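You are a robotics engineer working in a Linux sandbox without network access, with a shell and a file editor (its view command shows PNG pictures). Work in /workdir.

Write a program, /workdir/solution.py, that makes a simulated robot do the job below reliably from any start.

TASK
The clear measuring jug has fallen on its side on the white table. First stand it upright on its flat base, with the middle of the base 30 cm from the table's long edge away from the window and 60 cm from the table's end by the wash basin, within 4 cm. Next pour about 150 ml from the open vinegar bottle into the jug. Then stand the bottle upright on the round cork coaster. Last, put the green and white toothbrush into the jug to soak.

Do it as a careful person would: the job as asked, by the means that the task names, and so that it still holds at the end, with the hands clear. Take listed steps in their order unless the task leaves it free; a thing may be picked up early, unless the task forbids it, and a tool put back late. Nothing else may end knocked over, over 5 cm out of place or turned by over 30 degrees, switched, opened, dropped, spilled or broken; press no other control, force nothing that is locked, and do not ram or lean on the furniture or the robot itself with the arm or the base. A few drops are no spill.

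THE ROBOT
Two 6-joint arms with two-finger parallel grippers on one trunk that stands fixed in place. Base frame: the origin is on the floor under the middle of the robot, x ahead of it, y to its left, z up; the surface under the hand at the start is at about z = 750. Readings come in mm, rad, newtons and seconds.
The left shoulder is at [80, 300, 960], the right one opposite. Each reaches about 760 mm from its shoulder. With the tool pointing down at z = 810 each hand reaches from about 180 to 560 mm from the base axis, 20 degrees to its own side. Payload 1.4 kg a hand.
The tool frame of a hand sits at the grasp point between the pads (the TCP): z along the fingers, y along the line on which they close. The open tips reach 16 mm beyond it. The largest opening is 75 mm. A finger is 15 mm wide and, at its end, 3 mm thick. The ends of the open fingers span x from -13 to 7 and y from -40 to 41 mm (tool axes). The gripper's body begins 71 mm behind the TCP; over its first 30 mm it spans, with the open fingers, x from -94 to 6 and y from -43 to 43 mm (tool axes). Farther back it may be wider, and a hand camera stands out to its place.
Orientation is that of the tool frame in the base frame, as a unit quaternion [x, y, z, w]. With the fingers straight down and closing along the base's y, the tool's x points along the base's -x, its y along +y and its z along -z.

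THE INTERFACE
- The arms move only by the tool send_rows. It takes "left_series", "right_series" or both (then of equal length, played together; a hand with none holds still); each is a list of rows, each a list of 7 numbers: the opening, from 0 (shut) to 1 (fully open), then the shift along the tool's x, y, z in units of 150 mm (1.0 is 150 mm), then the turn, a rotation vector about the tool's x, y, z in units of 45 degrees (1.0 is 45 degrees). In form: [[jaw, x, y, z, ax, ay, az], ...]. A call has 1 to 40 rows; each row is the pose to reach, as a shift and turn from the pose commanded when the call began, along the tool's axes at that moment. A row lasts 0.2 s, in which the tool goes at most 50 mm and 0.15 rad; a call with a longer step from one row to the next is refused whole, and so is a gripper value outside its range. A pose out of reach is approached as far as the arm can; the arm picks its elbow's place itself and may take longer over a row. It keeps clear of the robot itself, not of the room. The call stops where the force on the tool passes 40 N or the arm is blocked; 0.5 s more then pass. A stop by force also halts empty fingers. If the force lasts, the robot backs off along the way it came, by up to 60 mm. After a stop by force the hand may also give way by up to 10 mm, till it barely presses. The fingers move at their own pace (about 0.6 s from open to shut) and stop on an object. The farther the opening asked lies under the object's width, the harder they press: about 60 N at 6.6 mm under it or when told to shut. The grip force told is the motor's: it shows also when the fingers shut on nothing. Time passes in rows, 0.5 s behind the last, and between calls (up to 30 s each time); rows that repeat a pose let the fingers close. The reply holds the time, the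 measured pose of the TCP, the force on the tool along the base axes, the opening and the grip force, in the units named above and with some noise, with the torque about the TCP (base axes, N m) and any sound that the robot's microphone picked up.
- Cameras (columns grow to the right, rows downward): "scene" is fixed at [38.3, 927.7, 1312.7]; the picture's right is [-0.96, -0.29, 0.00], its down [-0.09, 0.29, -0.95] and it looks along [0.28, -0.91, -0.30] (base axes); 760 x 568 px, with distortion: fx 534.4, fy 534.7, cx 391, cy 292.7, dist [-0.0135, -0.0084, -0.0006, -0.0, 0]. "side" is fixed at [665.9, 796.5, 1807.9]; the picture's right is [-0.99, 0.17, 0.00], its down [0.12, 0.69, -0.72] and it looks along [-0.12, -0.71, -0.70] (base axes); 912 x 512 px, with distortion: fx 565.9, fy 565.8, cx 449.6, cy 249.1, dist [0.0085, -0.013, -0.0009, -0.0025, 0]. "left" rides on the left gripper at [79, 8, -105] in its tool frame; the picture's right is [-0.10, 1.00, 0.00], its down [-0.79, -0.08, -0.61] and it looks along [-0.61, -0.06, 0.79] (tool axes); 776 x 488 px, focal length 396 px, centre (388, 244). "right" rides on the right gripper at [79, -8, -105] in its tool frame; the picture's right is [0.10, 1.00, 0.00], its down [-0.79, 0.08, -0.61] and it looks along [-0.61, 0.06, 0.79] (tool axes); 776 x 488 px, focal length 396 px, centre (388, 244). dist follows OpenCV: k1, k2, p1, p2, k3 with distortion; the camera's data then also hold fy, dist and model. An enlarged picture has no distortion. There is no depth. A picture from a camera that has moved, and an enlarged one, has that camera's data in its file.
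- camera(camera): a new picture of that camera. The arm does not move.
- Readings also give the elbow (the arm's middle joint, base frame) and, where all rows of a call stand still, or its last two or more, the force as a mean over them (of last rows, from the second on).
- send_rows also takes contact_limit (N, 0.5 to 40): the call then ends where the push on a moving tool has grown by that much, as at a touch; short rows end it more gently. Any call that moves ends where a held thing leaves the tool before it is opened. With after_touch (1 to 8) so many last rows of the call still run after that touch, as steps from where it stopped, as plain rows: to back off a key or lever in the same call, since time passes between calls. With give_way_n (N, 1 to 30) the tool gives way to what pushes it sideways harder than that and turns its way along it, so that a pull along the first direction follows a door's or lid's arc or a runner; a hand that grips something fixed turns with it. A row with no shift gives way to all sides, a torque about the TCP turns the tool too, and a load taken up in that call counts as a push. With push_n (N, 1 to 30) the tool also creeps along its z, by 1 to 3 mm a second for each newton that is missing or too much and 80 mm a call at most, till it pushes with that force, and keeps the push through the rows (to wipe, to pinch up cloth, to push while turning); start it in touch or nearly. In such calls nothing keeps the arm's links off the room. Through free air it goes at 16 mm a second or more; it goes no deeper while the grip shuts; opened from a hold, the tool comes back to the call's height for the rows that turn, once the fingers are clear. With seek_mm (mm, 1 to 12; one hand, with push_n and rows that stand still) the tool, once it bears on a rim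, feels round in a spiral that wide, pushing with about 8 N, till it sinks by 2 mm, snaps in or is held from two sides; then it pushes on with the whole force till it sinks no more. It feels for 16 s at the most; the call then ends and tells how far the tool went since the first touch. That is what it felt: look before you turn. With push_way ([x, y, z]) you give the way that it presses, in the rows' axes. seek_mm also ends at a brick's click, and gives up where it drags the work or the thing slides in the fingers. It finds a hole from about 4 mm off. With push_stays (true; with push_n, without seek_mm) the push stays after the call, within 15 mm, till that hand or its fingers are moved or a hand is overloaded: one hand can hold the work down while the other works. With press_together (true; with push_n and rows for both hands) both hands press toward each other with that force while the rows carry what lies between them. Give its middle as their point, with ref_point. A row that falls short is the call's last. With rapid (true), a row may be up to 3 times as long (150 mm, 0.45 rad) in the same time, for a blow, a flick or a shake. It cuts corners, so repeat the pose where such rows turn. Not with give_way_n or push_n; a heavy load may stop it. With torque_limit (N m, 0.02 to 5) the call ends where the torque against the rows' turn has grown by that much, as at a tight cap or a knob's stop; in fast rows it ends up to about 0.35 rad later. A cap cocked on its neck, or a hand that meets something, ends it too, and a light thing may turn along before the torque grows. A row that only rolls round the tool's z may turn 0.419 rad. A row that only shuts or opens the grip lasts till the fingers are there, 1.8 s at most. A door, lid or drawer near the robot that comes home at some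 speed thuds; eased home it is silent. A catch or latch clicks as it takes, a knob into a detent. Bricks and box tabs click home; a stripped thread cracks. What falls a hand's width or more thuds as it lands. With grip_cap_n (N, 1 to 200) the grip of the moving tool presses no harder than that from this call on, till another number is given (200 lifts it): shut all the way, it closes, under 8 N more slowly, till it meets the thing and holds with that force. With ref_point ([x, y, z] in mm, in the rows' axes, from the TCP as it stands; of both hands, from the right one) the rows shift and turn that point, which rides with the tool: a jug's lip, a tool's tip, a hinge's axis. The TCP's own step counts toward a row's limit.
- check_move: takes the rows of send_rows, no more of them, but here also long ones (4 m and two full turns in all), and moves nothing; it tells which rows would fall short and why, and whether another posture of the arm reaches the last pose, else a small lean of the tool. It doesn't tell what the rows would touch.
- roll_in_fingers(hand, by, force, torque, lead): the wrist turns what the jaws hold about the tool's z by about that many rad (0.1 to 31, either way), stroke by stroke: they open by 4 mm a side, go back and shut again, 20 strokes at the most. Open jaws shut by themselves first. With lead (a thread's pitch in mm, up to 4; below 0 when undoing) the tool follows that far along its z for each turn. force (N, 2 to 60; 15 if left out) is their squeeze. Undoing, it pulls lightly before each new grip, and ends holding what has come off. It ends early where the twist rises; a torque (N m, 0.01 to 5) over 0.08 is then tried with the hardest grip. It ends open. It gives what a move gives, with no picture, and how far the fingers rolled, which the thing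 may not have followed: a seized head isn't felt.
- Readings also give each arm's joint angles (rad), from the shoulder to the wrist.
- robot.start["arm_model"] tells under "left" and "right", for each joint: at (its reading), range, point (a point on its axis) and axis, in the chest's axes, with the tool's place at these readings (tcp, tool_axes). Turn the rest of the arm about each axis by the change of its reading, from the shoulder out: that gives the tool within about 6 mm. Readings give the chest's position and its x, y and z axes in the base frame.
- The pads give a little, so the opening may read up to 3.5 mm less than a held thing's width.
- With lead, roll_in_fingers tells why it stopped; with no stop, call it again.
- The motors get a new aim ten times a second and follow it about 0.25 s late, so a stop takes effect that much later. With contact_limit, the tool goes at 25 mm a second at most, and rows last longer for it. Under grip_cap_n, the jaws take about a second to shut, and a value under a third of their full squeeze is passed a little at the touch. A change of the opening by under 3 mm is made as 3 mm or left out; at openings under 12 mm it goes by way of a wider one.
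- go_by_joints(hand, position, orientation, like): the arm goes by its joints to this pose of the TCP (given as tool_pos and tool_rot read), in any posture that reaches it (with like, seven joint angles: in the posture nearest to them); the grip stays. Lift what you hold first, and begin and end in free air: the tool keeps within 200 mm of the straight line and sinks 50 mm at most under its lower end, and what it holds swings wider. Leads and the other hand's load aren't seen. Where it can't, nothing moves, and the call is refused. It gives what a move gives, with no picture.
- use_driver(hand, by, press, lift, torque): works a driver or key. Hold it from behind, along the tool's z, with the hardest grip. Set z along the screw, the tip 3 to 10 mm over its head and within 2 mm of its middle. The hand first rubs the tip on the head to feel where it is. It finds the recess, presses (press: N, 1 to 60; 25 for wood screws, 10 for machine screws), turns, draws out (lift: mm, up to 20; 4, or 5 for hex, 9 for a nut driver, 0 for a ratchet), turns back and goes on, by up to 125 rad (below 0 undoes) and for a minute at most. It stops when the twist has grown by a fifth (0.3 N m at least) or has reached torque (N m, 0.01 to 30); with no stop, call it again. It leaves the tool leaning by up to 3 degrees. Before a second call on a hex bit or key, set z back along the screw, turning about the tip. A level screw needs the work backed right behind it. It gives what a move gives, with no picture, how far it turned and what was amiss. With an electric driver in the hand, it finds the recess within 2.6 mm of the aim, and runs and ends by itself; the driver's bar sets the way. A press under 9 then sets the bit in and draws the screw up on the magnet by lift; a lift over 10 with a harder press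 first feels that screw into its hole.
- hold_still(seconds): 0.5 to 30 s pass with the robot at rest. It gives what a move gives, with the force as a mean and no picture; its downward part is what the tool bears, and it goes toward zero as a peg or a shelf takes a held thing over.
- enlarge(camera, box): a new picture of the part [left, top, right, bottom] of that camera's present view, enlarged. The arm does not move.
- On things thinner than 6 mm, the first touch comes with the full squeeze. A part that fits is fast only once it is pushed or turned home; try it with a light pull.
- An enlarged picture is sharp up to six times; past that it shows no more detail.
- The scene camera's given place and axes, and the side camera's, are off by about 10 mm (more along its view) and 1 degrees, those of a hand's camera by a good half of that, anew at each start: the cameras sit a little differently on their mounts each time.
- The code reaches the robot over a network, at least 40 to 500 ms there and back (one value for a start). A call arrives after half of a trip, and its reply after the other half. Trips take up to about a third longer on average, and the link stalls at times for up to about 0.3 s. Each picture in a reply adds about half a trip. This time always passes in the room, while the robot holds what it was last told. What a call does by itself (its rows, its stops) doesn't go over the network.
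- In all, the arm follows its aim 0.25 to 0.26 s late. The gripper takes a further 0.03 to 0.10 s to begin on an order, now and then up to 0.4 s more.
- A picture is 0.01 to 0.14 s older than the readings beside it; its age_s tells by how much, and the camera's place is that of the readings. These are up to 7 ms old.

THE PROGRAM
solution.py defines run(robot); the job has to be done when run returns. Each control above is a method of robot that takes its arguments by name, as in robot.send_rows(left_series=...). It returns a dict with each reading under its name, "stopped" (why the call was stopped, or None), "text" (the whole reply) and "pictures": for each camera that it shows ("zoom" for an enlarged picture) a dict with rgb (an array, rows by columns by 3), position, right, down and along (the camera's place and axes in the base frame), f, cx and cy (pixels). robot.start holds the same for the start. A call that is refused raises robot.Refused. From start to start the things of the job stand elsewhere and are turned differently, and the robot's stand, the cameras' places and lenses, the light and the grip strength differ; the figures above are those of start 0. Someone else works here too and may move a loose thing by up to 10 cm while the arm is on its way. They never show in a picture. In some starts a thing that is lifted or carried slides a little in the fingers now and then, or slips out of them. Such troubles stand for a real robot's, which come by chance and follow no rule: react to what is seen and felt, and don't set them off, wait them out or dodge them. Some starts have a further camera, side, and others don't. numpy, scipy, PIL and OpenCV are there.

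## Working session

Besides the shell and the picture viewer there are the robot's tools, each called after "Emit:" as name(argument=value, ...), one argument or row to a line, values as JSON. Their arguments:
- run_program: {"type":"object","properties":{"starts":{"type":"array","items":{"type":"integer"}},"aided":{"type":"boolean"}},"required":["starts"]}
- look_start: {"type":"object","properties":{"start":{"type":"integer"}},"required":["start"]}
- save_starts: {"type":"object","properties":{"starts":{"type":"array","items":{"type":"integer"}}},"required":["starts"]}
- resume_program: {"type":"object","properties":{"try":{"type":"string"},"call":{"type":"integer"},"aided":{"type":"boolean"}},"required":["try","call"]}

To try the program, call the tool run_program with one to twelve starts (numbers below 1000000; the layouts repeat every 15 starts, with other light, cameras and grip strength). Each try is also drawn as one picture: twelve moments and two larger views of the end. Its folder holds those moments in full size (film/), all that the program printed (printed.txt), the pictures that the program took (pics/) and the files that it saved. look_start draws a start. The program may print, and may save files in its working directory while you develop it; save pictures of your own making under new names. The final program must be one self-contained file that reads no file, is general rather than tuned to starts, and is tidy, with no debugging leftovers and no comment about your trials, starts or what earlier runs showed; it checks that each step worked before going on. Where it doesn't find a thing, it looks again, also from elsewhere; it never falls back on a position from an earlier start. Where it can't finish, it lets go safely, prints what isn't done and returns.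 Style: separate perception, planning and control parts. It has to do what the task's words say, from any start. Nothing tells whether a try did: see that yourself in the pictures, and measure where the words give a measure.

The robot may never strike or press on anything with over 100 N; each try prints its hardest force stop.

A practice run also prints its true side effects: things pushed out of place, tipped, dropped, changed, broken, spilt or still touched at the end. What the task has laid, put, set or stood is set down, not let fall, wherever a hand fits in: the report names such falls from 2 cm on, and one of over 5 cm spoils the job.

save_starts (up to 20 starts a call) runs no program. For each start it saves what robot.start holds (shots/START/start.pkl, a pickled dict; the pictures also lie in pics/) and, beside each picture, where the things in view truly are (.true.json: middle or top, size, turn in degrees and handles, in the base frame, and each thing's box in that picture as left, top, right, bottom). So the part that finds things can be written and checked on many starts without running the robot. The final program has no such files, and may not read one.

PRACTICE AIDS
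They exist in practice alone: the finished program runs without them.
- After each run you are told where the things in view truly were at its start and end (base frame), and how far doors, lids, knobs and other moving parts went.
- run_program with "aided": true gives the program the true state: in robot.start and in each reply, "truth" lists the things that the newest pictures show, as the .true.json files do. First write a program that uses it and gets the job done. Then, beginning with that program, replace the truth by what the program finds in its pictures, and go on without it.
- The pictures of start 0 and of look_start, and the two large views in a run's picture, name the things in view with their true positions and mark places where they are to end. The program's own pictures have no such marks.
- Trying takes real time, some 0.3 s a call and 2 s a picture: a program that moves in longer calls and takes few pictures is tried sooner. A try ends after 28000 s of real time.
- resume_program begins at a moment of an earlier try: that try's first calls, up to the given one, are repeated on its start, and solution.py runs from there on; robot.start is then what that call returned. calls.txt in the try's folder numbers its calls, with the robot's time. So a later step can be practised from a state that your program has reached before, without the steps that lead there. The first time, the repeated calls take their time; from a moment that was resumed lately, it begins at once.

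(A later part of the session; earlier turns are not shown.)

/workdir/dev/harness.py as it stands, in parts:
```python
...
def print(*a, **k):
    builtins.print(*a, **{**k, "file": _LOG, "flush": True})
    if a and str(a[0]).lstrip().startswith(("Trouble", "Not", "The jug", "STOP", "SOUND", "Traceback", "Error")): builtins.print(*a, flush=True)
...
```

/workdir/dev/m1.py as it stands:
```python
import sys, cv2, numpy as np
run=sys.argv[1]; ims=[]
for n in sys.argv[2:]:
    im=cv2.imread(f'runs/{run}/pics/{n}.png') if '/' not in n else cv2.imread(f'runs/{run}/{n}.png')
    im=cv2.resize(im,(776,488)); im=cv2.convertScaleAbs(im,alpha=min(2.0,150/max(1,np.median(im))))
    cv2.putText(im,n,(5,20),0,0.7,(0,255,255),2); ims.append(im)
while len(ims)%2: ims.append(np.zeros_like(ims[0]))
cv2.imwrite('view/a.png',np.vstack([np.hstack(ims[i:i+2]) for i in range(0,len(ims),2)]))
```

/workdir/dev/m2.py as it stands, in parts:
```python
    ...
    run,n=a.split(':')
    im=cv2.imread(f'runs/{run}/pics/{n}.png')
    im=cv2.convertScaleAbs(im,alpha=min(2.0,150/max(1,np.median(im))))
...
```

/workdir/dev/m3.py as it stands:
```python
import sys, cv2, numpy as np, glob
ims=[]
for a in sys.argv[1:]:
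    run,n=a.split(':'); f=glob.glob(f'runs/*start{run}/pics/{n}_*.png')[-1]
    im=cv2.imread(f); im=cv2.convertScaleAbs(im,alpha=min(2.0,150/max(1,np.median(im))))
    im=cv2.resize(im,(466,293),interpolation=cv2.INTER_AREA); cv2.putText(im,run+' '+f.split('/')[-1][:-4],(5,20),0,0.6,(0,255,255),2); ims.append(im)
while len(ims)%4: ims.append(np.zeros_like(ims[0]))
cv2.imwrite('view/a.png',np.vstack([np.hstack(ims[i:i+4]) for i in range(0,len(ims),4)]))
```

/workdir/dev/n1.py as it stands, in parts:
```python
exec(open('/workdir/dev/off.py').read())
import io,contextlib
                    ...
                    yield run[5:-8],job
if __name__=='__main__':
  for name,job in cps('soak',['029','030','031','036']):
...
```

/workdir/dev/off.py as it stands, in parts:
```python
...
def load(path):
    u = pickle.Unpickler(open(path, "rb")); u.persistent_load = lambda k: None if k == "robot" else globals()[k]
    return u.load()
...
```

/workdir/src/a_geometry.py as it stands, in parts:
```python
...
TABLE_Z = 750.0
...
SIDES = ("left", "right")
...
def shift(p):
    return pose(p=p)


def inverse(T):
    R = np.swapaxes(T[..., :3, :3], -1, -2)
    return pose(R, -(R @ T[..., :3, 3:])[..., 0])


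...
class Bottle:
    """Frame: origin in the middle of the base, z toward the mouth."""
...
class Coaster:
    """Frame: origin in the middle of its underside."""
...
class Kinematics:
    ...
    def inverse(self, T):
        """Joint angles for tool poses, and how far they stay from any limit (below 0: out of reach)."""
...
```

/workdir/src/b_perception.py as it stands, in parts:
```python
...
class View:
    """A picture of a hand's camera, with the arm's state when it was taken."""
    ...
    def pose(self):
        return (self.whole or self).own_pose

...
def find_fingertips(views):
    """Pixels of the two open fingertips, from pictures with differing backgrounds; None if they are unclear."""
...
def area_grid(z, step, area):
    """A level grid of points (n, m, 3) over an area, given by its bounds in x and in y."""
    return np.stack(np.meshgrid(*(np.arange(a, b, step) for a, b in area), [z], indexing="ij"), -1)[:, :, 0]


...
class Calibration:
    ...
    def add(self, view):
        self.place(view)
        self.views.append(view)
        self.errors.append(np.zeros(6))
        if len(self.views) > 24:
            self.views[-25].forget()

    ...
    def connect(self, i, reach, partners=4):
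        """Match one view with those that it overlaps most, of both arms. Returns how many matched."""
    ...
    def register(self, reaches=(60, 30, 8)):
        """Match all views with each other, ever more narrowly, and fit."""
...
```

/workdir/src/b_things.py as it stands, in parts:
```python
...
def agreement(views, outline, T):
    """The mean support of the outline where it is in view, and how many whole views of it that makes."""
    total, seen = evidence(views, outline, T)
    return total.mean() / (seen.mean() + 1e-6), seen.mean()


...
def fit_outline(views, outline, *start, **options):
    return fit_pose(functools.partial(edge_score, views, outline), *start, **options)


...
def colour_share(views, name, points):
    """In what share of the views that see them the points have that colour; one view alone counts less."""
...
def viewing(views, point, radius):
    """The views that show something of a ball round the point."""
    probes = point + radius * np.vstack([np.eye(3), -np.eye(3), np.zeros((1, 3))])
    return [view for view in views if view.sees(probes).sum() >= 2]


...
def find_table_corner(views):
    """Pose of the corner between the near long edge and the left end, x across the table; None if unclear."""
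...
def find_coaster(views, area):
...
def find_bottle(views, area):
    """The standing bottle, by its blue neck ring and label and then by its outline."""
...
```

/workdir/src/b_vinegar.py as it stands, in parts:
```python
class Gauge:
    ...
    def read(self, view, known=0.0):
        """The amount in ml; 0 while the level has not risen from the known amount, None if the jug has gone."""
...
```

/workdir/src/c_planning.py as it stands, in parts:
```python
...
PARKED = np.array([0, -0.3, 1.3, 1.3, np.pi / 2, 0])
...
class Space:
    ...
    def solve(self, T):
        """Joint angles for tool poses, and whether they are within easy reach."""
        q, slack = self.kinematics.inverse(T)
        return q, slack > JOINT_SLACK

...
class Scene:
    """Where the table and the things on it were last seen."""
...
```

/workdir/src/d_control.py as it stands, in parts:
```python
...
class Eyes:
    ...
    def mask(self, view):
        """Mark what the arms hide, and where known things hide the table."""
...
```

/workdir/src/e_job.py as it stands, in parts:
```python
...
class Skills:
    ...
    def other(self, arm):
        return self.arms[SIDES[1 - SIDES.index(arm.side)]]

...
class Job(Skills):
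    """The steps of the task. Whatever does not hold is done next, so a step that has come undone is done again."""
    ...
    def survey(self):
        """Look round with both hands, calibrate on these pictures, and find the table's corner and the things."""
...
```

View /workdir/view/a.png

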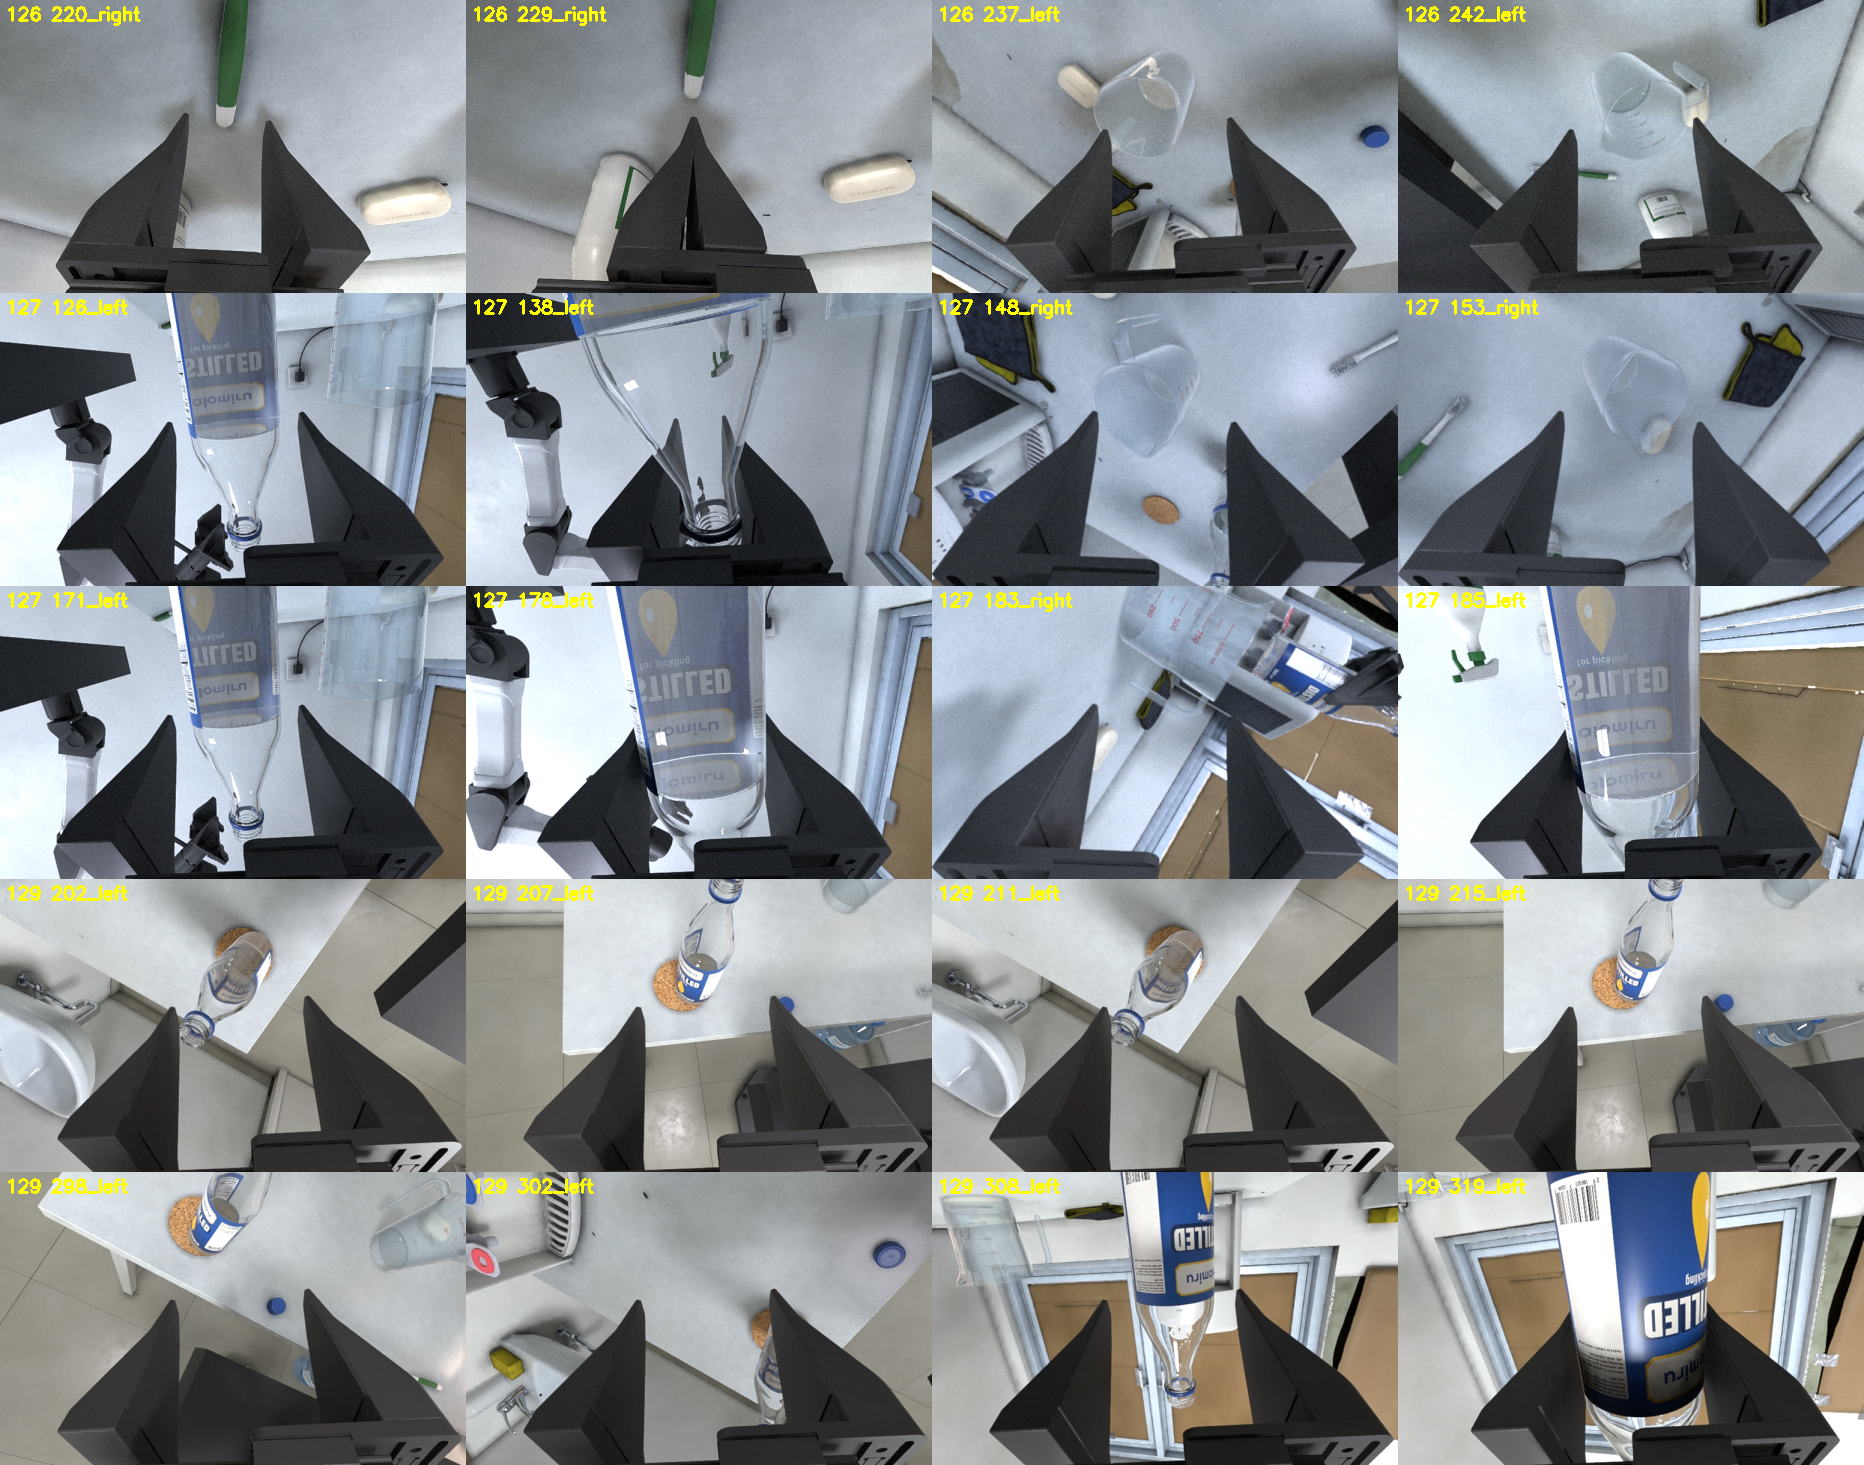

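```bash
cd /workdir; python3 dev/m1.py 042_start129 130_left 140_right 186_right 189_left 327_right 329_left; cp view/a.png view/b.png; python3 dev/m3.py 126:096 126:098 126:111 126:116 126:138 126:142 126:237 126:242
```

```text
(no output)
```

View /workdir/view/b.png

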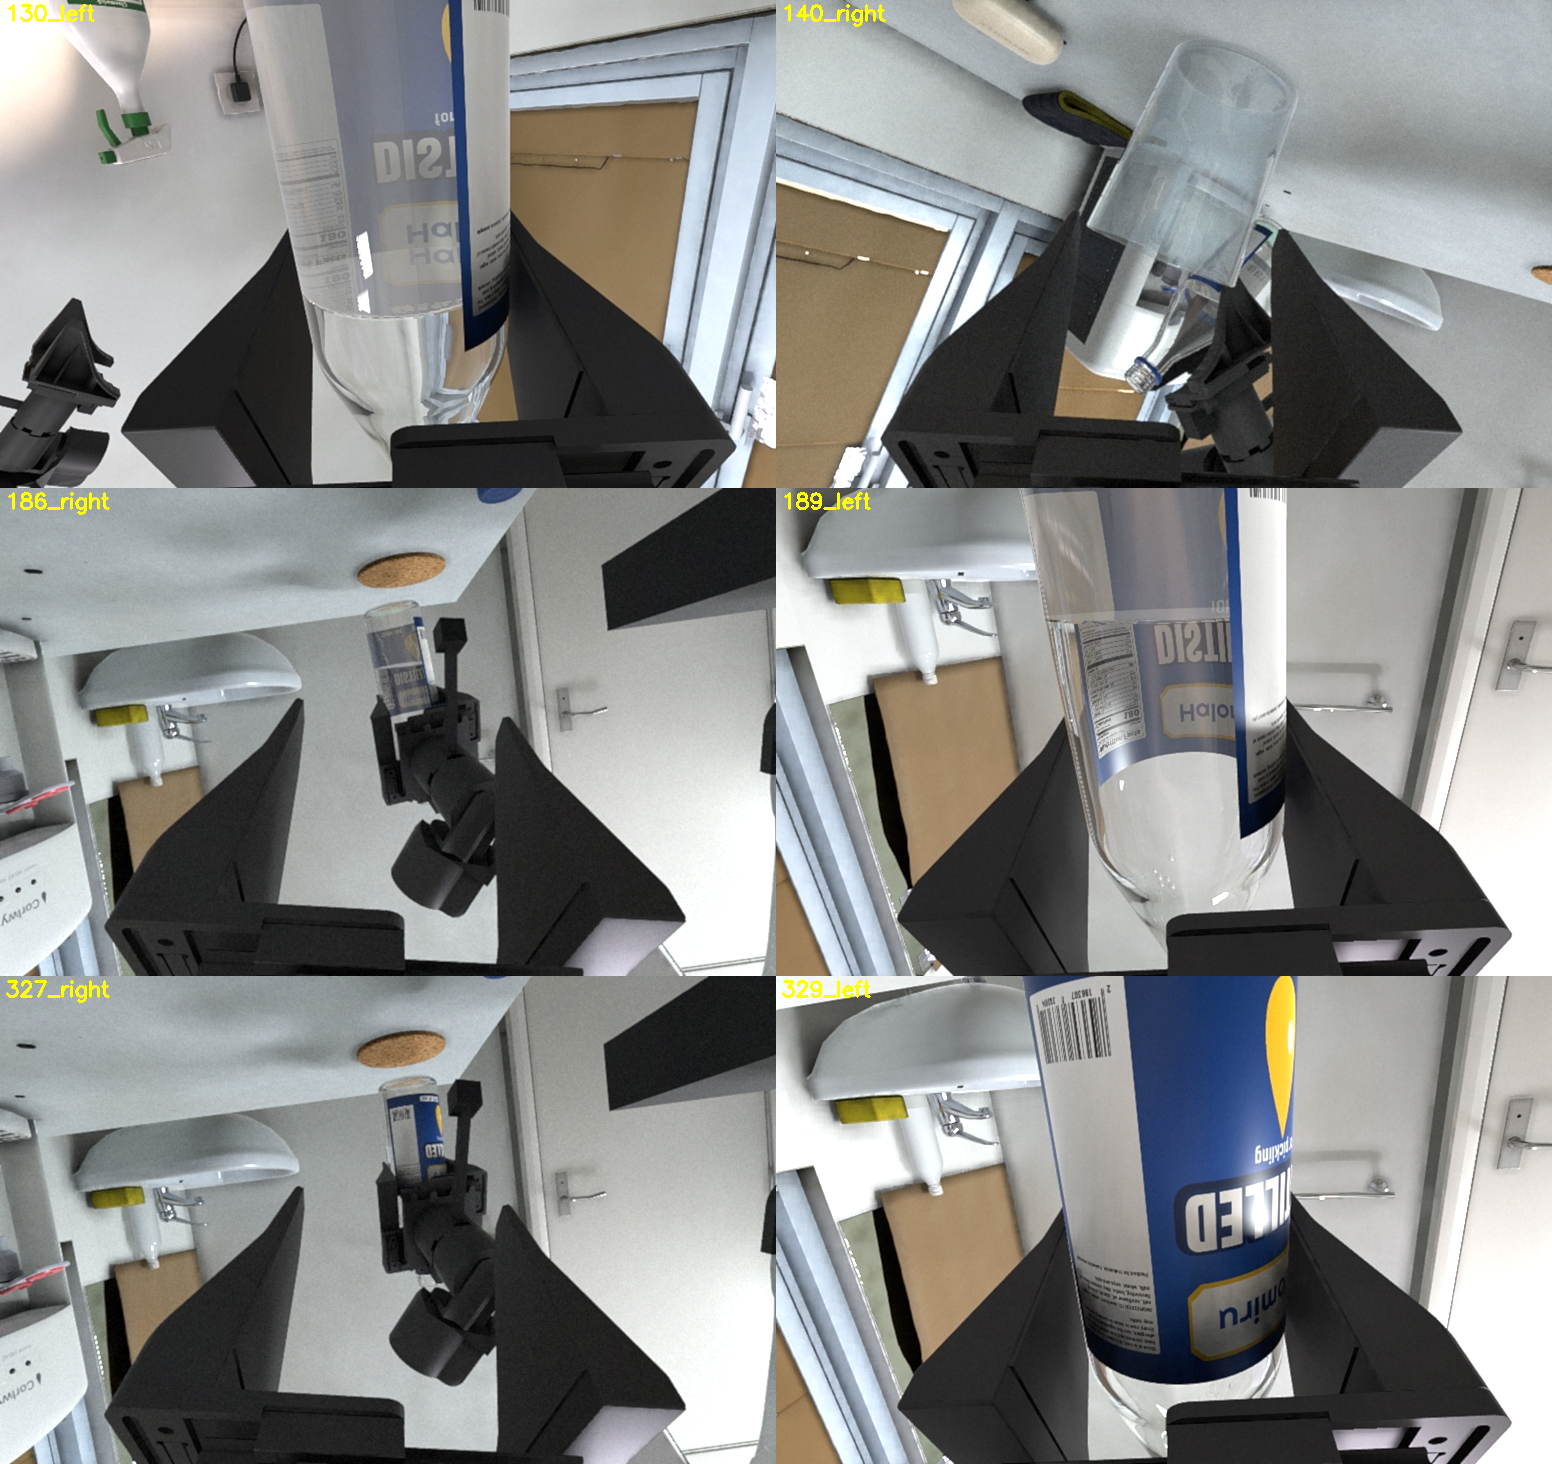

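View /workdir/view/a.png

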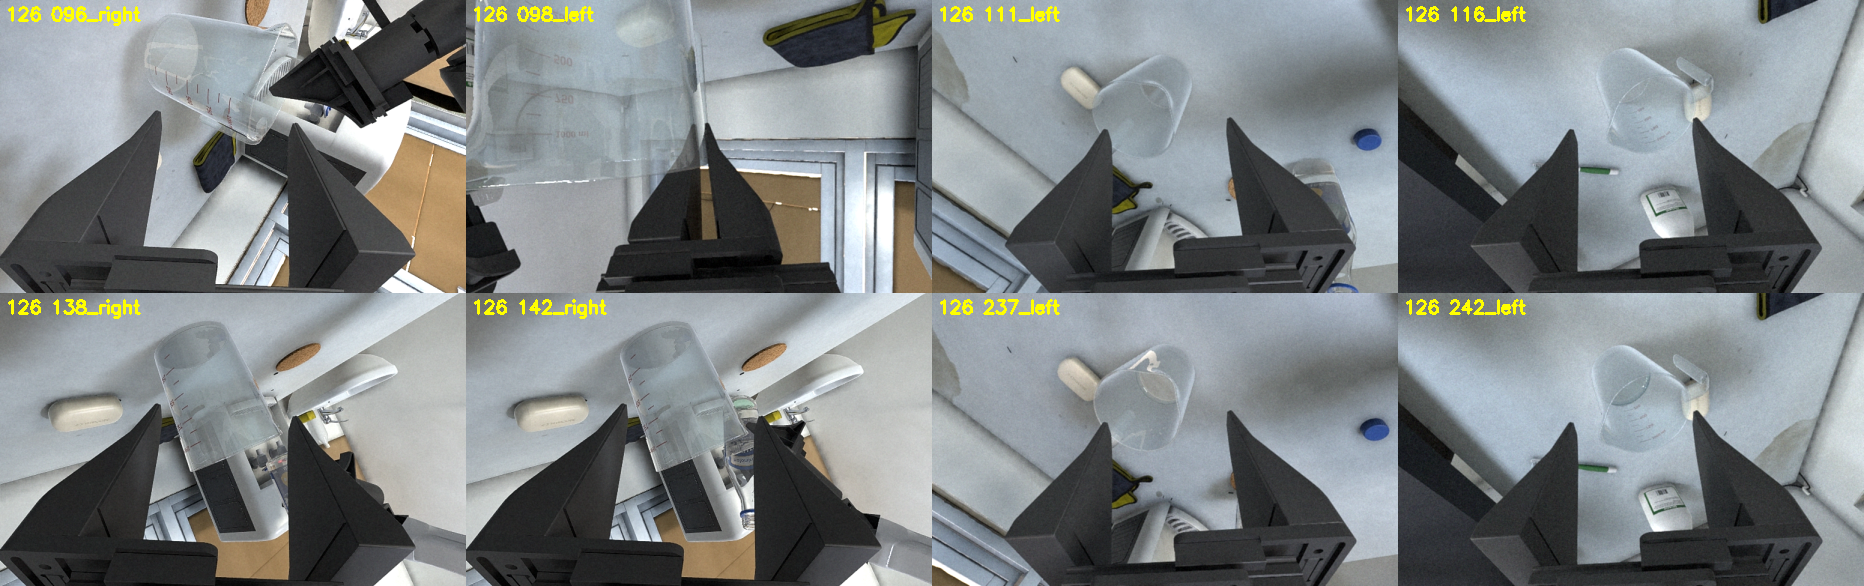

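```bash
cd /workdir; sed -n 165,199p src/b_things.py; sed -n 245,308p src/b_things.py; cat runs/042_start129/pics/202_left.json; grep -n "^class View" -A62 src/b_perception.py
```

```text
def best_fit(views, outline, starts, spread, pivot, least):
    """Fit from several starts. The best pose, if its outline is supported well enough."""
    fits = []
    for start in starts:
        useful = viewing(views, apply(start, [pivot])[0], 50)
        if useful:
            T = fit_outline(useful, outline, start, spread, pivot)
            support, seen = agreement(useful, outline, T)
            if support > least and seen > 1.2:
                fits.append(T)
    return max(fits, key=lambda T: confidence(views, outline, T), default=None)


def rival_lead(views, outline, T, pivot):
    """By how much the outline fits better at some other place, to which the thing may have been moved, than at T."""
    poses = shift(area_grid(0, 6.0, [(-108, 109)] * 2).reshape(-1, 3)) @ T
    poses = poses[distance(poses, T) > 25]
    start = poses[merit(views, outline, poses, 3.0, 6, clutter=0.1).argmax()]
    rival = fit_outline(views, outline, start, [0, 0, 0, 4, 4, 0], pivot, FINE_BLURS)
    return merit(views, outline, np.array([rival, T])) @ [1, -1] / len(views)


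def label_score(views, poses, blur_mm=0.0):
    """For each pose of the bottle, how much bluer the picture is just inside its label's outline than just outside."""
    score = 0.0
    for view, sign in itertools.product(views, (1, -1)):
        relative, inset = inverse(view.pose) @ poses, sign * (2.0 + blur_mm)
        eye, radius, (low, high) = inverse(relative)[:, :3, 3], Bottle.RADIUS, Bottle.LABEL + np.array([inset, -inset])
        lines = [front(eye, radius, z, 10) for z in (low, high)]
        lines += flanks(eye, (radius - inset, low), (radius - inset, high), 10)
        points = apply(relative, np.concatenate([points for points, _ in lines], 1))
        score = score + sign * lookup(view.colour("blue"), view.local(points)).mean(1)
    return score



def find_coaster(views, area):
    grid = area_grid(TABLE_Z + Coaster.HEIGHT, 4.0, area)
    radius = 4.0 * np.hypot(*np.mgrid[-16:17, -16:17])
    inner = (radius > Bottle.RADIUS) & (radius < Coaster.RADIUS - 3)
    outer = (radius > Coaster.RADIUS + 4) & (radius < 66)
    score = cv2.filter2D(colour_share(views, "cork", grid), -1, inner / inner.sum() - 0.7 * outer / outer.sum())
    if score.max() < 0.35:
        return None
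    start = shift(grid.reshape(-1, 3)[score.argmax()] - [0, 0, Coaster.HEIGHT])
    return best_fit(views, coaster_outline, [start], [0, 0, 0, 4, 4, 0], (0, 0, 0), 0.15)


def find_bottle(views, area):
    """The standing bottle, by its blue neck ring and label and then by its outline."""
    grid = area_grid(TABLE_Z + Coaster.HEIGHT / 2, 2.0, area)
    radius = 2.0 * np.hypot(*np.mgrid[-19:20, -19:20])
    band, disc = np.abs(radius - Bottle.RING_RADIUS + 1) < 2, radius < Bottle.RADIUS + 3
    neck = cv2.filter2D(colour_share(views, "blue", grid + Bottle.RING_Z * UP), -1, band / band.sum())
    label = sum(cv2.filter2D(colour_share(views, "blue", grid + z * UP), -1, disc / disc.sum()) for z in (25, 70, 115))
    score = neck * np.minimum(label, 0.15)
    if score.max() < 0.003:
        return None
    starts = shift(grid.reshape(-1, 3)[[k for k in peaks(score, grid, 8, 25) if score.ravel()[k] > 0.1 * score.max()]])
    starts = starts[np.argsort(-edge_score(views, bottle_outline, starts, 2.0))[:2]]
    return best_fit(views, bottle_outline, starts, [0, 0, 0, 4, 4, 2], (0, 0, 120), 0.25)


def lying_jug(middle, yaw, roll=0.0):
    """Poses of the jug on its side with its mouth toward yaw; at roll 0 the handle points down."""
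    R = about(2, yaw) @ about(1, np.pi / 2 - Jug.TAPER) @ about(2, roll)
    return pose(R, middle) @ shift([0, 0, -Jug.HEIGHT / 2])


def jug_candidates(views, places, poses_at, count):
    """The most promising of the poses (places, ways, 4, 4) that poses_at gives."""
    total, seen = np.zeros((len(places), poses_at(places[:1]).shape[1])), np.zeros(len(places))
    for view in views:
        shown = view.sees(places[:, None] + circle(50, 0, 6)).mean(1)
        for part in np.array_split(np.nonzero(shown > 0.3)[0], 24):
            if len(part):
                poses = poses_at(places[part]).reshape(-1, 4, 4)
                total[part] += edge_score([view], jug_body, poses, 4.0, 4).reshape(len(part), -1)
                seen[part] += shown[part]
    score = total / (seen[:, None] + 1.5)
    best = np.argsort(-score.max(1))[:600]
    poses = poses_at(places[best]).reshape(-1, 4, 4)
    return poses[peaks(score[best], apply(poses, [[0, 0, 0], [0, 0, Jug.HEIGHT]]), count, 45)]


def find_jug(views, area):
    """The jug, lying or standing."""
    pivot, yaws = (0, 0, Jug.HEIGHT / 2), np.radians(np.arange(0, 360, 12))
    places = area_grid(TABLE_Z + Jug.radius(pivot[2]) + 2, 10.0, area).reshape(-1, 3)
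    lying = jug_candidates(views, places, lambda p: lying_jug(p[:, None], yaws), 6)
    places = area_grid(TABLE_Z + pivot[2], 6.0, area).reshape(-1, 3)
    standing = jug_candidates(views, places, lambda p: shift(p[:, None] - pivot), 3)
    fits = [best_fit(views, jug_body, lying, [0.03, 0.03, 0.08, 6, 6, 2.5], pivot, 0.25),
            best_fit(views, jug_body, standing, [0, 0, 0, 5, 5, 0], pivot, 0.25)]
    fits = [T for T in fits if T is not None]
    return turned_jug(views, max(fits, key=lambda T: confidence(views, jug_body, T))) if fits else None


def turned_jug(views, body):
{"position": [317.2, 331.3, 1141.6], "right": [-0.8349, -0.4488, -0.3186], "down": [-0.5494, 0.6449, 0.5314], "along": [-0.0331, 0.6187, -0.785], "f": 396.4, "cx": 388.0, "cy": 244.0, "age_s": 0.018}21:class View:
22-    """A picture of a hand's camera, with the arm's state when it was taken."""
23-    DERIVED = {}                              # the images made from pictures most lately
24-
25-    def __init__(self, picture, side, q, opening, load, whole=None):
26-        self.rgb = picture["rgb"]
27-        self.f, self.centre = picture["f"], np.array([picture["cx"], picture["cy"]]) - 0.5
28-        self.side, self.q, self.opening, self.load = side, q, opening, load
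29-        self.whole = whole                    # the view that this one is an enlarged part of
30-        self.own_pose = self.expected = None
31-        self.mask = np.ones(self.rgb.shape[:2], np.uint8)       # not hidden by the robot
32-        self.bare = np.ones_like(self.mask)                     # not hidden by a known thing
33-        self.texture = None
34-
35-    def forget(self):
36-        self.rgb = self.mask = self.bare = None
37-
38-    @property
39-    def pose(self):
40-        return (self.whole or self).own_pose
41-
42-    @property
43-    def position(self):
44-        return self.pose[:3, 3]
45-
46-    def as_felt(self, T):
47-        """A pose seen in this view, moved by the view's own error: where the arm must aim to meet it."""
48-        view = self.whole or self
49-        return view.expected @ inverse(view.pose) @ T
50-
51-    def local(self, points):
52-        return self.centre + self.f * points[..., :2] / np.maximum(points[..., 2:], 1.0)
53-
54-    def project(self, points):
55-        return self.local((np.asarray(points, float) - self.position) @ self.pose[:3, :3])
56-
57-    def rays(self, uv):
58-        """Directions through pixels, in the camera's axes."""
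59-        xy = (np.asarray(uv, float) - self.centre) / self.f
60-        return np.concatenate([xy, np.ones(xy.shape[:-1] + (1,))], -1)
61-
62-    def sees(self, points):
63-        return lookup(self.mask, self.project(points)) > 0
64-
65-    def hide(self, points, margin, mask=None):
66-        """Take the outline of points, given in the camera's axes, out of the usable picture."""
67-        mask, points = self.mask if mask is None else mask, points[points[:, 2] > 15]
68-        if len(points) >= 3:
69-            hull = cv2.convexHull(np.clip(self.local(points), -2e4, 2e4).astype(np.int32))
70-            cv2.fillConvexPoly(mask, hull, 0)
71-            cv2.polylines(mask, [hull], True, 0, max(1, int(2 * margin * self.f)))
72-
73-    def derived(self, name, make):
74-        image = View.DERIVED.pop((self, name), None)
75-        View.DERIVED[self, name] = image = make() if image is None else image
76-        if len(View.DERIVED) > 44:
77-            del View.DERIVED[next(iter(View.DERIVED))]
78-        return image
79-
80-    @property
81-    def grey(self):
82-        return self.derived("grey", lambda: np.log(self.rgb.astype(np.float32).mean(2) + 4))
83-
```

Emit:
save_starts(
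  starts=[129],
)

```text
shots/129: start.pkl, pics/000_scene.true.json, pics/000_right.true.json, pics/000_left.true.json, pics/000_side.true.json
```

```bash
cd /workdir; grep -n "^class Calibration" -A50 src/b_perception.py | head -90; grep -n "def colour" -A22 src/b_perception.py
```

```text
212:class Calibration:
213-    """Fits the joints' offsets, sag and play and the cameras' mounts to what the pictures have in common."""
214-    # per arm: joint offsets (6), sag per N m (6), play (6), mount turn (3) and shift (3), base shift (3)
215-    MEAN = np.r_[0, 0, 0, 0.03, 0, 0, np.zeros(21)]
216-    SPREAD = np.r_[0.015, 0.015, 0.015, 0.04, 0.02, 0.02, 1e-6, 0.001, 0.002, 0.01, 0.01, 0.01,
217-                   1e-6, 0.003, 1e-6, 0.01, 0.01, 0.005, [0.008] * 3, [4.0] * 3, [2.0] * 3]
218-    VIEW_SPREAD = np.r_[[0.006] * 3, [1.6] * 3]
219-
220-    def __init__(self, kinematics, mounts):
221-        self.kinematics, self.mounts = kinematics, mounts
222-        self.parameters = {side: self.MEAN.copy() for side in SIDES}
223-        self.views, self.errors, self.matches, self.fingertips = [], [], {}, {}
224-
225-    def joint_error(self, side, q, load=0.0, p=None):
226-        p = self.parameters[side] if p is None else p
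227-        torque = gravity_torques(self.kinematics[side], q, load)
228-        return p[:6] + p[6:12] * torque + p[12:18] * np.tanh(torque / [1, 0.8, 0.8, 0.08, 0.06, 0.015])
229-
230-    def tool(self, side, q, load=0.0, p=None):
231-        """The tool's true pose at these joint readings."""
232-        p = self.parameters[side] if p is None else p
233-        return shift(p[24:27]) @ self.kinematics[side].forward(q + self.joint_error(side, q, load, p))
234-
235-    def readings(self, side, T, load=0.0):
236-        """The joint readings at which the tool truly has these poses."""
237-        q = self.kinematics[side].inverse(shift(-self.parameters[side][24:27]) @ T)[0]
238-        return q - self.joint_error(side, q - self.parameters[side][:6], load)
239-
240-    def mount(self, side, p=None):
241-        p = self.parameters[side] if p is None else p
242-        return self.mounts[side] @ pose(turn(p[18:21]), p[21:24])
243-
244-    def place(self, view, error=np.zeros(6)):
245-        view.expected = self.tool(view.side, view.q, view.load) @ self.mount(view.side)
246-        view.own_pose = pose(turn(error[:3]) @ view.expected[:3, :3], view.expected[:3, 3] + error[3:])
247-
248-    def add(self, view):
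249-        self.place(view)
250-        self.views.append(view)
251-        self.errors.append(np.zeros(6))
252-        if len(self.views) > 24:
253-            self.views[-25].forget()
254-
255-    def texture(self, i):
256-        view = self.views[i]
257-        stale = view.texture is None or np.abs((view.texture.pose - view.pose) * [400, 400, 400, 1]).max() > 2
258-        if stale and view.rgb is not None:
259-            view.texture = TableTexture(view)
260-        return view.texture
261-
262-    def connect(self, i, reach, partners=4):
98:    def colour(self, name):
99-        """How surely each pixel is green, blue or cork, from 0 to 1, with the table taken as white."""
100-        def make():
101-            red, green, blue = np.moveaxis(self.tint() - (self.whole or self).white(), -1, 0)
102-            value = {"green": (green - np.maximum(red, blue) - 0.06) / 0.12,
103-                     "blue": (blue - np.maximum(red + 0.06, green) - 0.10) / 0.20,
104-                     "cork": np.minimum(red - blue - 0.33, 2 * (red - green - 0.12)) / 0.15}[name]
105-            return (np.clip(value, 0, 1) * self.mask).astype(np.float32)
106-        return self.derived(name, make)
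107-
108-    def tint(self):
109-        light = np.log(blur(self.rgb.astype(np.float32), 0.8) + 10)
110-        return light - light.mean(2, keepdims=True)
111-
112-    def white(self):
113-        bright = (self.mask > 0) & (self.grey >= np.median(self.grey[self.mask > 0]))
114-        return np.median(self.tint()[bright][::7], axis=0)
115-
116-
117-def hand_outlines(opening):
118-    """Convex pieces of a hand that its camera can see, in the tool frame."""
119-    gap = opening / 2
120-    pieces = [np.array(list(itertools.product((-96, 8), (-gap - 24, gap + 24), (-90, -64))), float)]
```

```bash
cd /workdir; cat > dev/replay.py <<'E'
exec(open('/workdir/dev/off.py').read())
import os
def replay(run,start,upto):
    st=pickle.load(open(f'shots/{start}/start.pkl','rb'))
    class R: start=st
    job=Job(R()); cal=job.calibration; out={}; survey=[]
    names=[p[:-4] for p in sorted(os.listdir(f'runs/{run}/pics')) if p.endswith('.png') and p[4:-4] in SIDES and 0<int(p[:3])<=upto]
    for i,n in enumerate(names):
        side=n[4:]; J=json.load(open(f'runs/{run}/pics/{n}.json')); J['rgb']=cv2.imread(f'runs/{run}/pics/{n}.png')[...,::-1].copy()
        cam=pose(Rotation.from_matrix(np.stack([J[k] for k in ('right','down','along')],-1)).as_matrix(),J['position'])
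        arm=job.arms[side]; arm.reading=arm.kinematics.inverse(cam@inverse(cal.mounts[side]))[0]; job.other(arm).reading=PARKED; arm.opening=75.
        v=View(J,side,arm.reading,75.,0.); 
        if i>=15 and int(n[:3])<upto-110: continue
        cal.add(v); job.eyes.mask(v); out[int(n[:3])]=v; v.forget=lambda:None
        if i<15:
            survey.append(v)
            if i in (7,14):
                own=[w for w in survey if w.side==side]; tips=find_fingertips(own)
                if tips is not None: cal.fingertips[side]=own[0],tips
            if i==14:
                cal.register((60,15)); job.scene.corner=find_table_corner(survey)
        elif cal.connect(len(cal.views)-1,reach=24): cal.solve(rounds=4)
    return job,out
def cscore(views,area):
    grid = area_grid(TABLE_Z + Coaster.HEIGHT, 4.0, area)
    radius = 4.0 * np.hypot(*np.mgrid[-16:17, -16:17])
    inner = (radius > Bottle.RADIUS) & (radius < Coaster.RADIUS - 3)
    outer = (radius > Coaster.RADIUS + 4) & (radius < 66)
    score = cv2.filter2D(colour_share(views, "cork", grid), -1, inner / inner.sum() - 0.7 * outer / outer.sum())
    return round(float(score.max()),2),grid.reshape(-1,3)[score.argmax()]
if __name__=='__main__':
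    job,V=replay('042_start129',129,302)
    for v in V.values(): del v.forget
    pickle.dump((job.scene.corner,{k:(v.rgb,v.mask,v.pose,v.f,v.centre) for k,v in V.items()}),open('/tmp/v129.pkl','wb'))
    area=job.scene.area(np.array([350,503,750.]))
    for ks in ([202,207],[202,207,211],[202,207,211,215],[294,298,302]):
        vs=[V[k] for k in ks]; b=find_bottle(vs,area); c=find_coaster(vs,area)
        print(ks,None if b is None else b[:3,3],None if c is None else c[:3,3],cscore(vs,area))
E
time python3 dev/replay.py
```

```text
[202, 207] [341.44 481.3  754.97] None (0.32, array([352.21, 501.  , 756.  ]))
[202, 207, 211] [341.46 481.04 755.08] None (0.29, array([352.21, 501.  , 756.  ]))
[202, 207, 211, 215] [341.56 481.62 754.44] None (0.34, array([352.21, 501.  , 756.  ]))
[294, 298, 302] None [350.58 504.93 750.  ] (0.35, array([352.21, 501.  , 756.  ]))
real	0m57.236s
user	0m56.350s
sys	0m1.324s
```

```bash
cd /workdir; cat > dev/n4.py <<'E'
exec(open('/workdir/dev/replay.py').read().split("if __name__")[0])
for run in sorted(glob.glob('runs/029*/')+glob.glob('runs/03[016]*/')):
    fs=sorted(glob.glob(run+'views/*.pkl'))
    if len(fs)<35: continue
    V=[]
    for f in fs:
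        v,poses,arms=load(f)
        if not any(a[2] for a in arms.values()) and v.whole is None and v.rgb is not None and v.opening>60: V.append((v,poses))
    c=V[-1][1].get('coaster')
    if c is None: continue
    c=c[:3,3]; sc=Scene(); 
    on=[v for v,p in V if 'bottle' in p and np.hypot(*(p['bottle'][:2,3]-c[:2]))<25 and viewing([v],c+[0,0,40],80)]
    true=[cscore(on[i:i+2],sc.area(c)) for i in range(len(on)-1)]
    # false scores: pairs of views, anywhere more than 130 mm from the coaster
    worst=[]
    allv=[v for v,_ in V]
    grid = area_grid(TABLE_Z + Coaster.HEIGHT, 4.0, np.array([[200,720],[-500,600.]])); radius = 4.0 * np.hypot(*np.mgrid[-16:17, -16:17])
    inner = (radius > Bottle.RADIUS) & (radius < Coaster.RADIUS - 3); outer = (radius > Coaster.RADIUS + 4) & (radius < 66)
    for i in range(0,len(allv)-1,2):
        s=cv2.filter2D(colour_share(allv[i:i+2], "cork", grid), -1, inner / inner.sum() - 0.7 * outer / outer.sum())
        worst.append(s[np.linalg.norm(grid-c,axis=-1)>130].max())
    print(run[5:-1],' '.join('%.2f(%.0f)'%(s,np.hypot(*(p-c)[:2])) for s,p in true),'| false',np.round(sorted(worst)[-2:],2),flush=True)
    View.DERIVED.clear()
E
time python3 dev/n4.py
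```

```text
029_start31 0.44(3) 0.35(3) 0.46(10) 0.48(3) | false [0.   0.01]
029_start32 0.50(3) 0.49(3) 0.51(6) 0.52(3) | false [0.01 0.01]
029_start33 0.48(3) 0.38(6) 0.38(10) 0.52(6) 0.46(3) | false [0. 0.]
029_start38 0.41(3) 0.39(3) 0.39(6) 0.41(3) | false [0.02 0.05]
029_start44 0.47(3) 0.48(3) 0.48(3) | false [0.21 0.21]
030_start34 0.40(3) 0.39(6) 0.39(10) 0.40(6) | false [0.29 0.37]
030_start35 0.48(3) 0.52(3) 0.55(3) 0.52(3) | false [0.01 0.03]
030_start37 0.41(6) 0.45(3) 0.45(3) | false [0.03 0.08]
030_start47 0.48(3) 0.49(3) 0.52(3) | false [0.01 0.01]
031_start36 0.52(3) 0.55(3) 0.50(3) 0.52(3) | false [0.   0.02]
031_start39 0.47(3) 0.47(6) 0.48(3) 0.49(3) | false [0.04 0.05]
031_start40 0.45(2) 0.46(2) 0.47(2) | false [0.01 0.01]
031_start41 0.36(6) 0.37(6) 0.00(269) 0.50(6) 0.52(3) 0.53(3) 0.50(3) | false [0.12 0.17]
031_start42 0.53(3) 0.53(3) 0.56(6) | false [0.12 0.23]
036_start104 0.48(3) 0.40(6) 0.45(10) 0.50(3) | false [0.05 0.06]
036_start45 0.48(3) 0.41(3) 0.41(3) | false [0.01 0.01]
036_start46 0.42(3) 0.47(3) 0.48(3) | false [0.   0.01]
036_start48  | false [0.02 0.03]
036_start49 0.50(3) 0.49(3) 0.49(3) | false [0.16 0.17]
real	1m14.638s
user	1m4.655s
sys	0m6.342s
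```

```bash
cd /workdir; cat > dev/n5.py <<'E'
exec(open('/workdir/dev/replay.py').read().split("if __name__")[0])
def sup(vs,p):
    T=fit_outline(vs,coaster_outline,shift(p-[0,0,6]),[0,0,0,4,4,0],(0,0,0)); return agreement(vs,coaster_outline,T)+(T[:3,3],)
for run in sorted(glob.glob('runs/029*/')+glob.glob('runs/03[016]*/')):
    fs=sorted(glob.glob(run+'views/*.pkl'))
    if len(fs)<35: continue
    V=[]
    for f in fs:
        v,poses,arms=load(f)
        if not any(a[2] for a in arms.values()) and v.whole is None and v.rgb is not None and v.opening>60: V.append((v,poses))
    c=V[-1][1].get('coaster')
    if c is None: continue
    c=c[:3,3]; sc=Scene(); 
    on=[v for v,p in V if 'bottle' in p and np.hypot(*(p['bottle'][:2,3]-c[:2]))<25 and viewing([v],c+[0,0,40],80)]
    out=[]
    for i in range(len(on)-1):
        s,p=cscore(on[i:i+2],sc.area(c)); a=sup(on[i:i+2],p); out.append('%.2f/%.2f(%.0f)'%(s,a[0],np.hypot(*(a[2]-c)[:2])))
    allv=[v for v,_ in V]; out.append('| false')
    grid = area_grid(TABLE_Z + Coaster.HEIGHT, 4.0, np.array([[200,720],[-500,600.]])); radius = 4.0 * np.hypot(*np.mgrid[-16:17, -16:17])
    inner = (radius > Bottle.RADIUS) & (radius < Coaster.RADIUS - 3); outer = (radius > Coaster.RADIUS + 4) & (radius < 66)
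    for i in range(0,len(allv)-1):
        s=cv2.filter2D(colour_share(allv[i:i+2], "cork", grid), -1, inner / inner.sum() - 0.7 * outer / outer.sum())
        s[np.linalg.norm(grid-c,axis=-1)<130]=0
        if s.max()>0.18:
            p=grid.reshape(-1,3)[s.argmax()]; a=sup(allv[i:i+2],p); out.append('%.2f/%.2f/%.1f@%.0f,%.0f'%(s.max(),a[0],a[1],*p[:2]))
    print(run[5:-1],*out,flush=True)
    View.DERIVED.clear()
E
time python3 dev/n5.py
```

```text
029_start31 0.44/0.18(7) 0.35/0.39(18) 0.46/0.52(4) 0.48/0.23(3) | false
029_start32 0.50/0.31(2) 0.49/0.37(6) 0.51/0.41(9) 0.52/0.34(3) | false
029_start33 0.48/0.26(5) 0.38/0.37(4) 0.38/0.55(8) 0.52/0.47(5) 0.46/0.26(7) | false
029_start38 0.41/0.26(10) 0.39/0.27(9) 0.39/0.40(2) 0.41/0.29(7) | false
029_start44 0.47/0.24(4) 0.48/0.22(3) 0.48/0.27(6) | false 0.21/0.08/0.8@644,200 0.24/0.07/1.7@644,200 0.21/0.09/0.9@644,200
030_start34 0.40/0.27(6) 0.39/0.34(5) 0.39/0.37(6) 0.40/0.28(5) | false 0.37/0.37/1.0@568,588 0.37/0.35/2.0@572,588 0.29/0.34/1.0@576,584
030_start35 0.48/0.18(3) 0.52/0.31(5) 0.55/0.35(1) 0.52/0.27(4) | false
030_start37 0.41/0.25(13) 0.45/0.23(2) 0.45/0.25(18) | false
030_start47 0.48/0.23(4) 0.49/0.22(3) 0.52/0.28(3) | false
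031_start36 0.52/0.23(3) 0.55/0.28(3) 0.50/0.32(2) 0.52/0.25(2) | false
031_start39 0.47/0.15(5) 0.47/0.45(11) 0.48/0.40(2) 0.49/0.24(4) | false
031_start40 0.45/0.24(15) 0.46/0.21(5) 0.47/0.23(4) | false
031_start41 0.36/0.29(6) 0.37/0.31(6) 0.00/0.00(272) 0.50/0.34(5) 0.52/0.20(5) 0.53/0.23(1) 0.50/0.22(2) | false 0.20/0.52/1.7@520,312
031_start42 0.53/0.32(2) 0.53/0.32(2) 0.56/0.38(4) | false 0.23/0.44/0.7@500,212 0.29/0.48/1.2@500,212
036_start104 0.48/0.21(5) 0.40/0.29(6) 0.45/0.27(11) 0.50/0.19(5) | false
036_start45 0.48/0.26(2) 0.41/0.37(3) 0.41/0.32(2) | false
036_start46 0.42/0.18(8) 0.47/0.22(7) 0.48/0.22(5) | false
036_start48 | false
036_start49 0.50/0.34(2) 0.49/0.31(1) 0.49/0.31(1) | false
real	1m23.305s
user	1m19.258s
sys	0m2.958s
```

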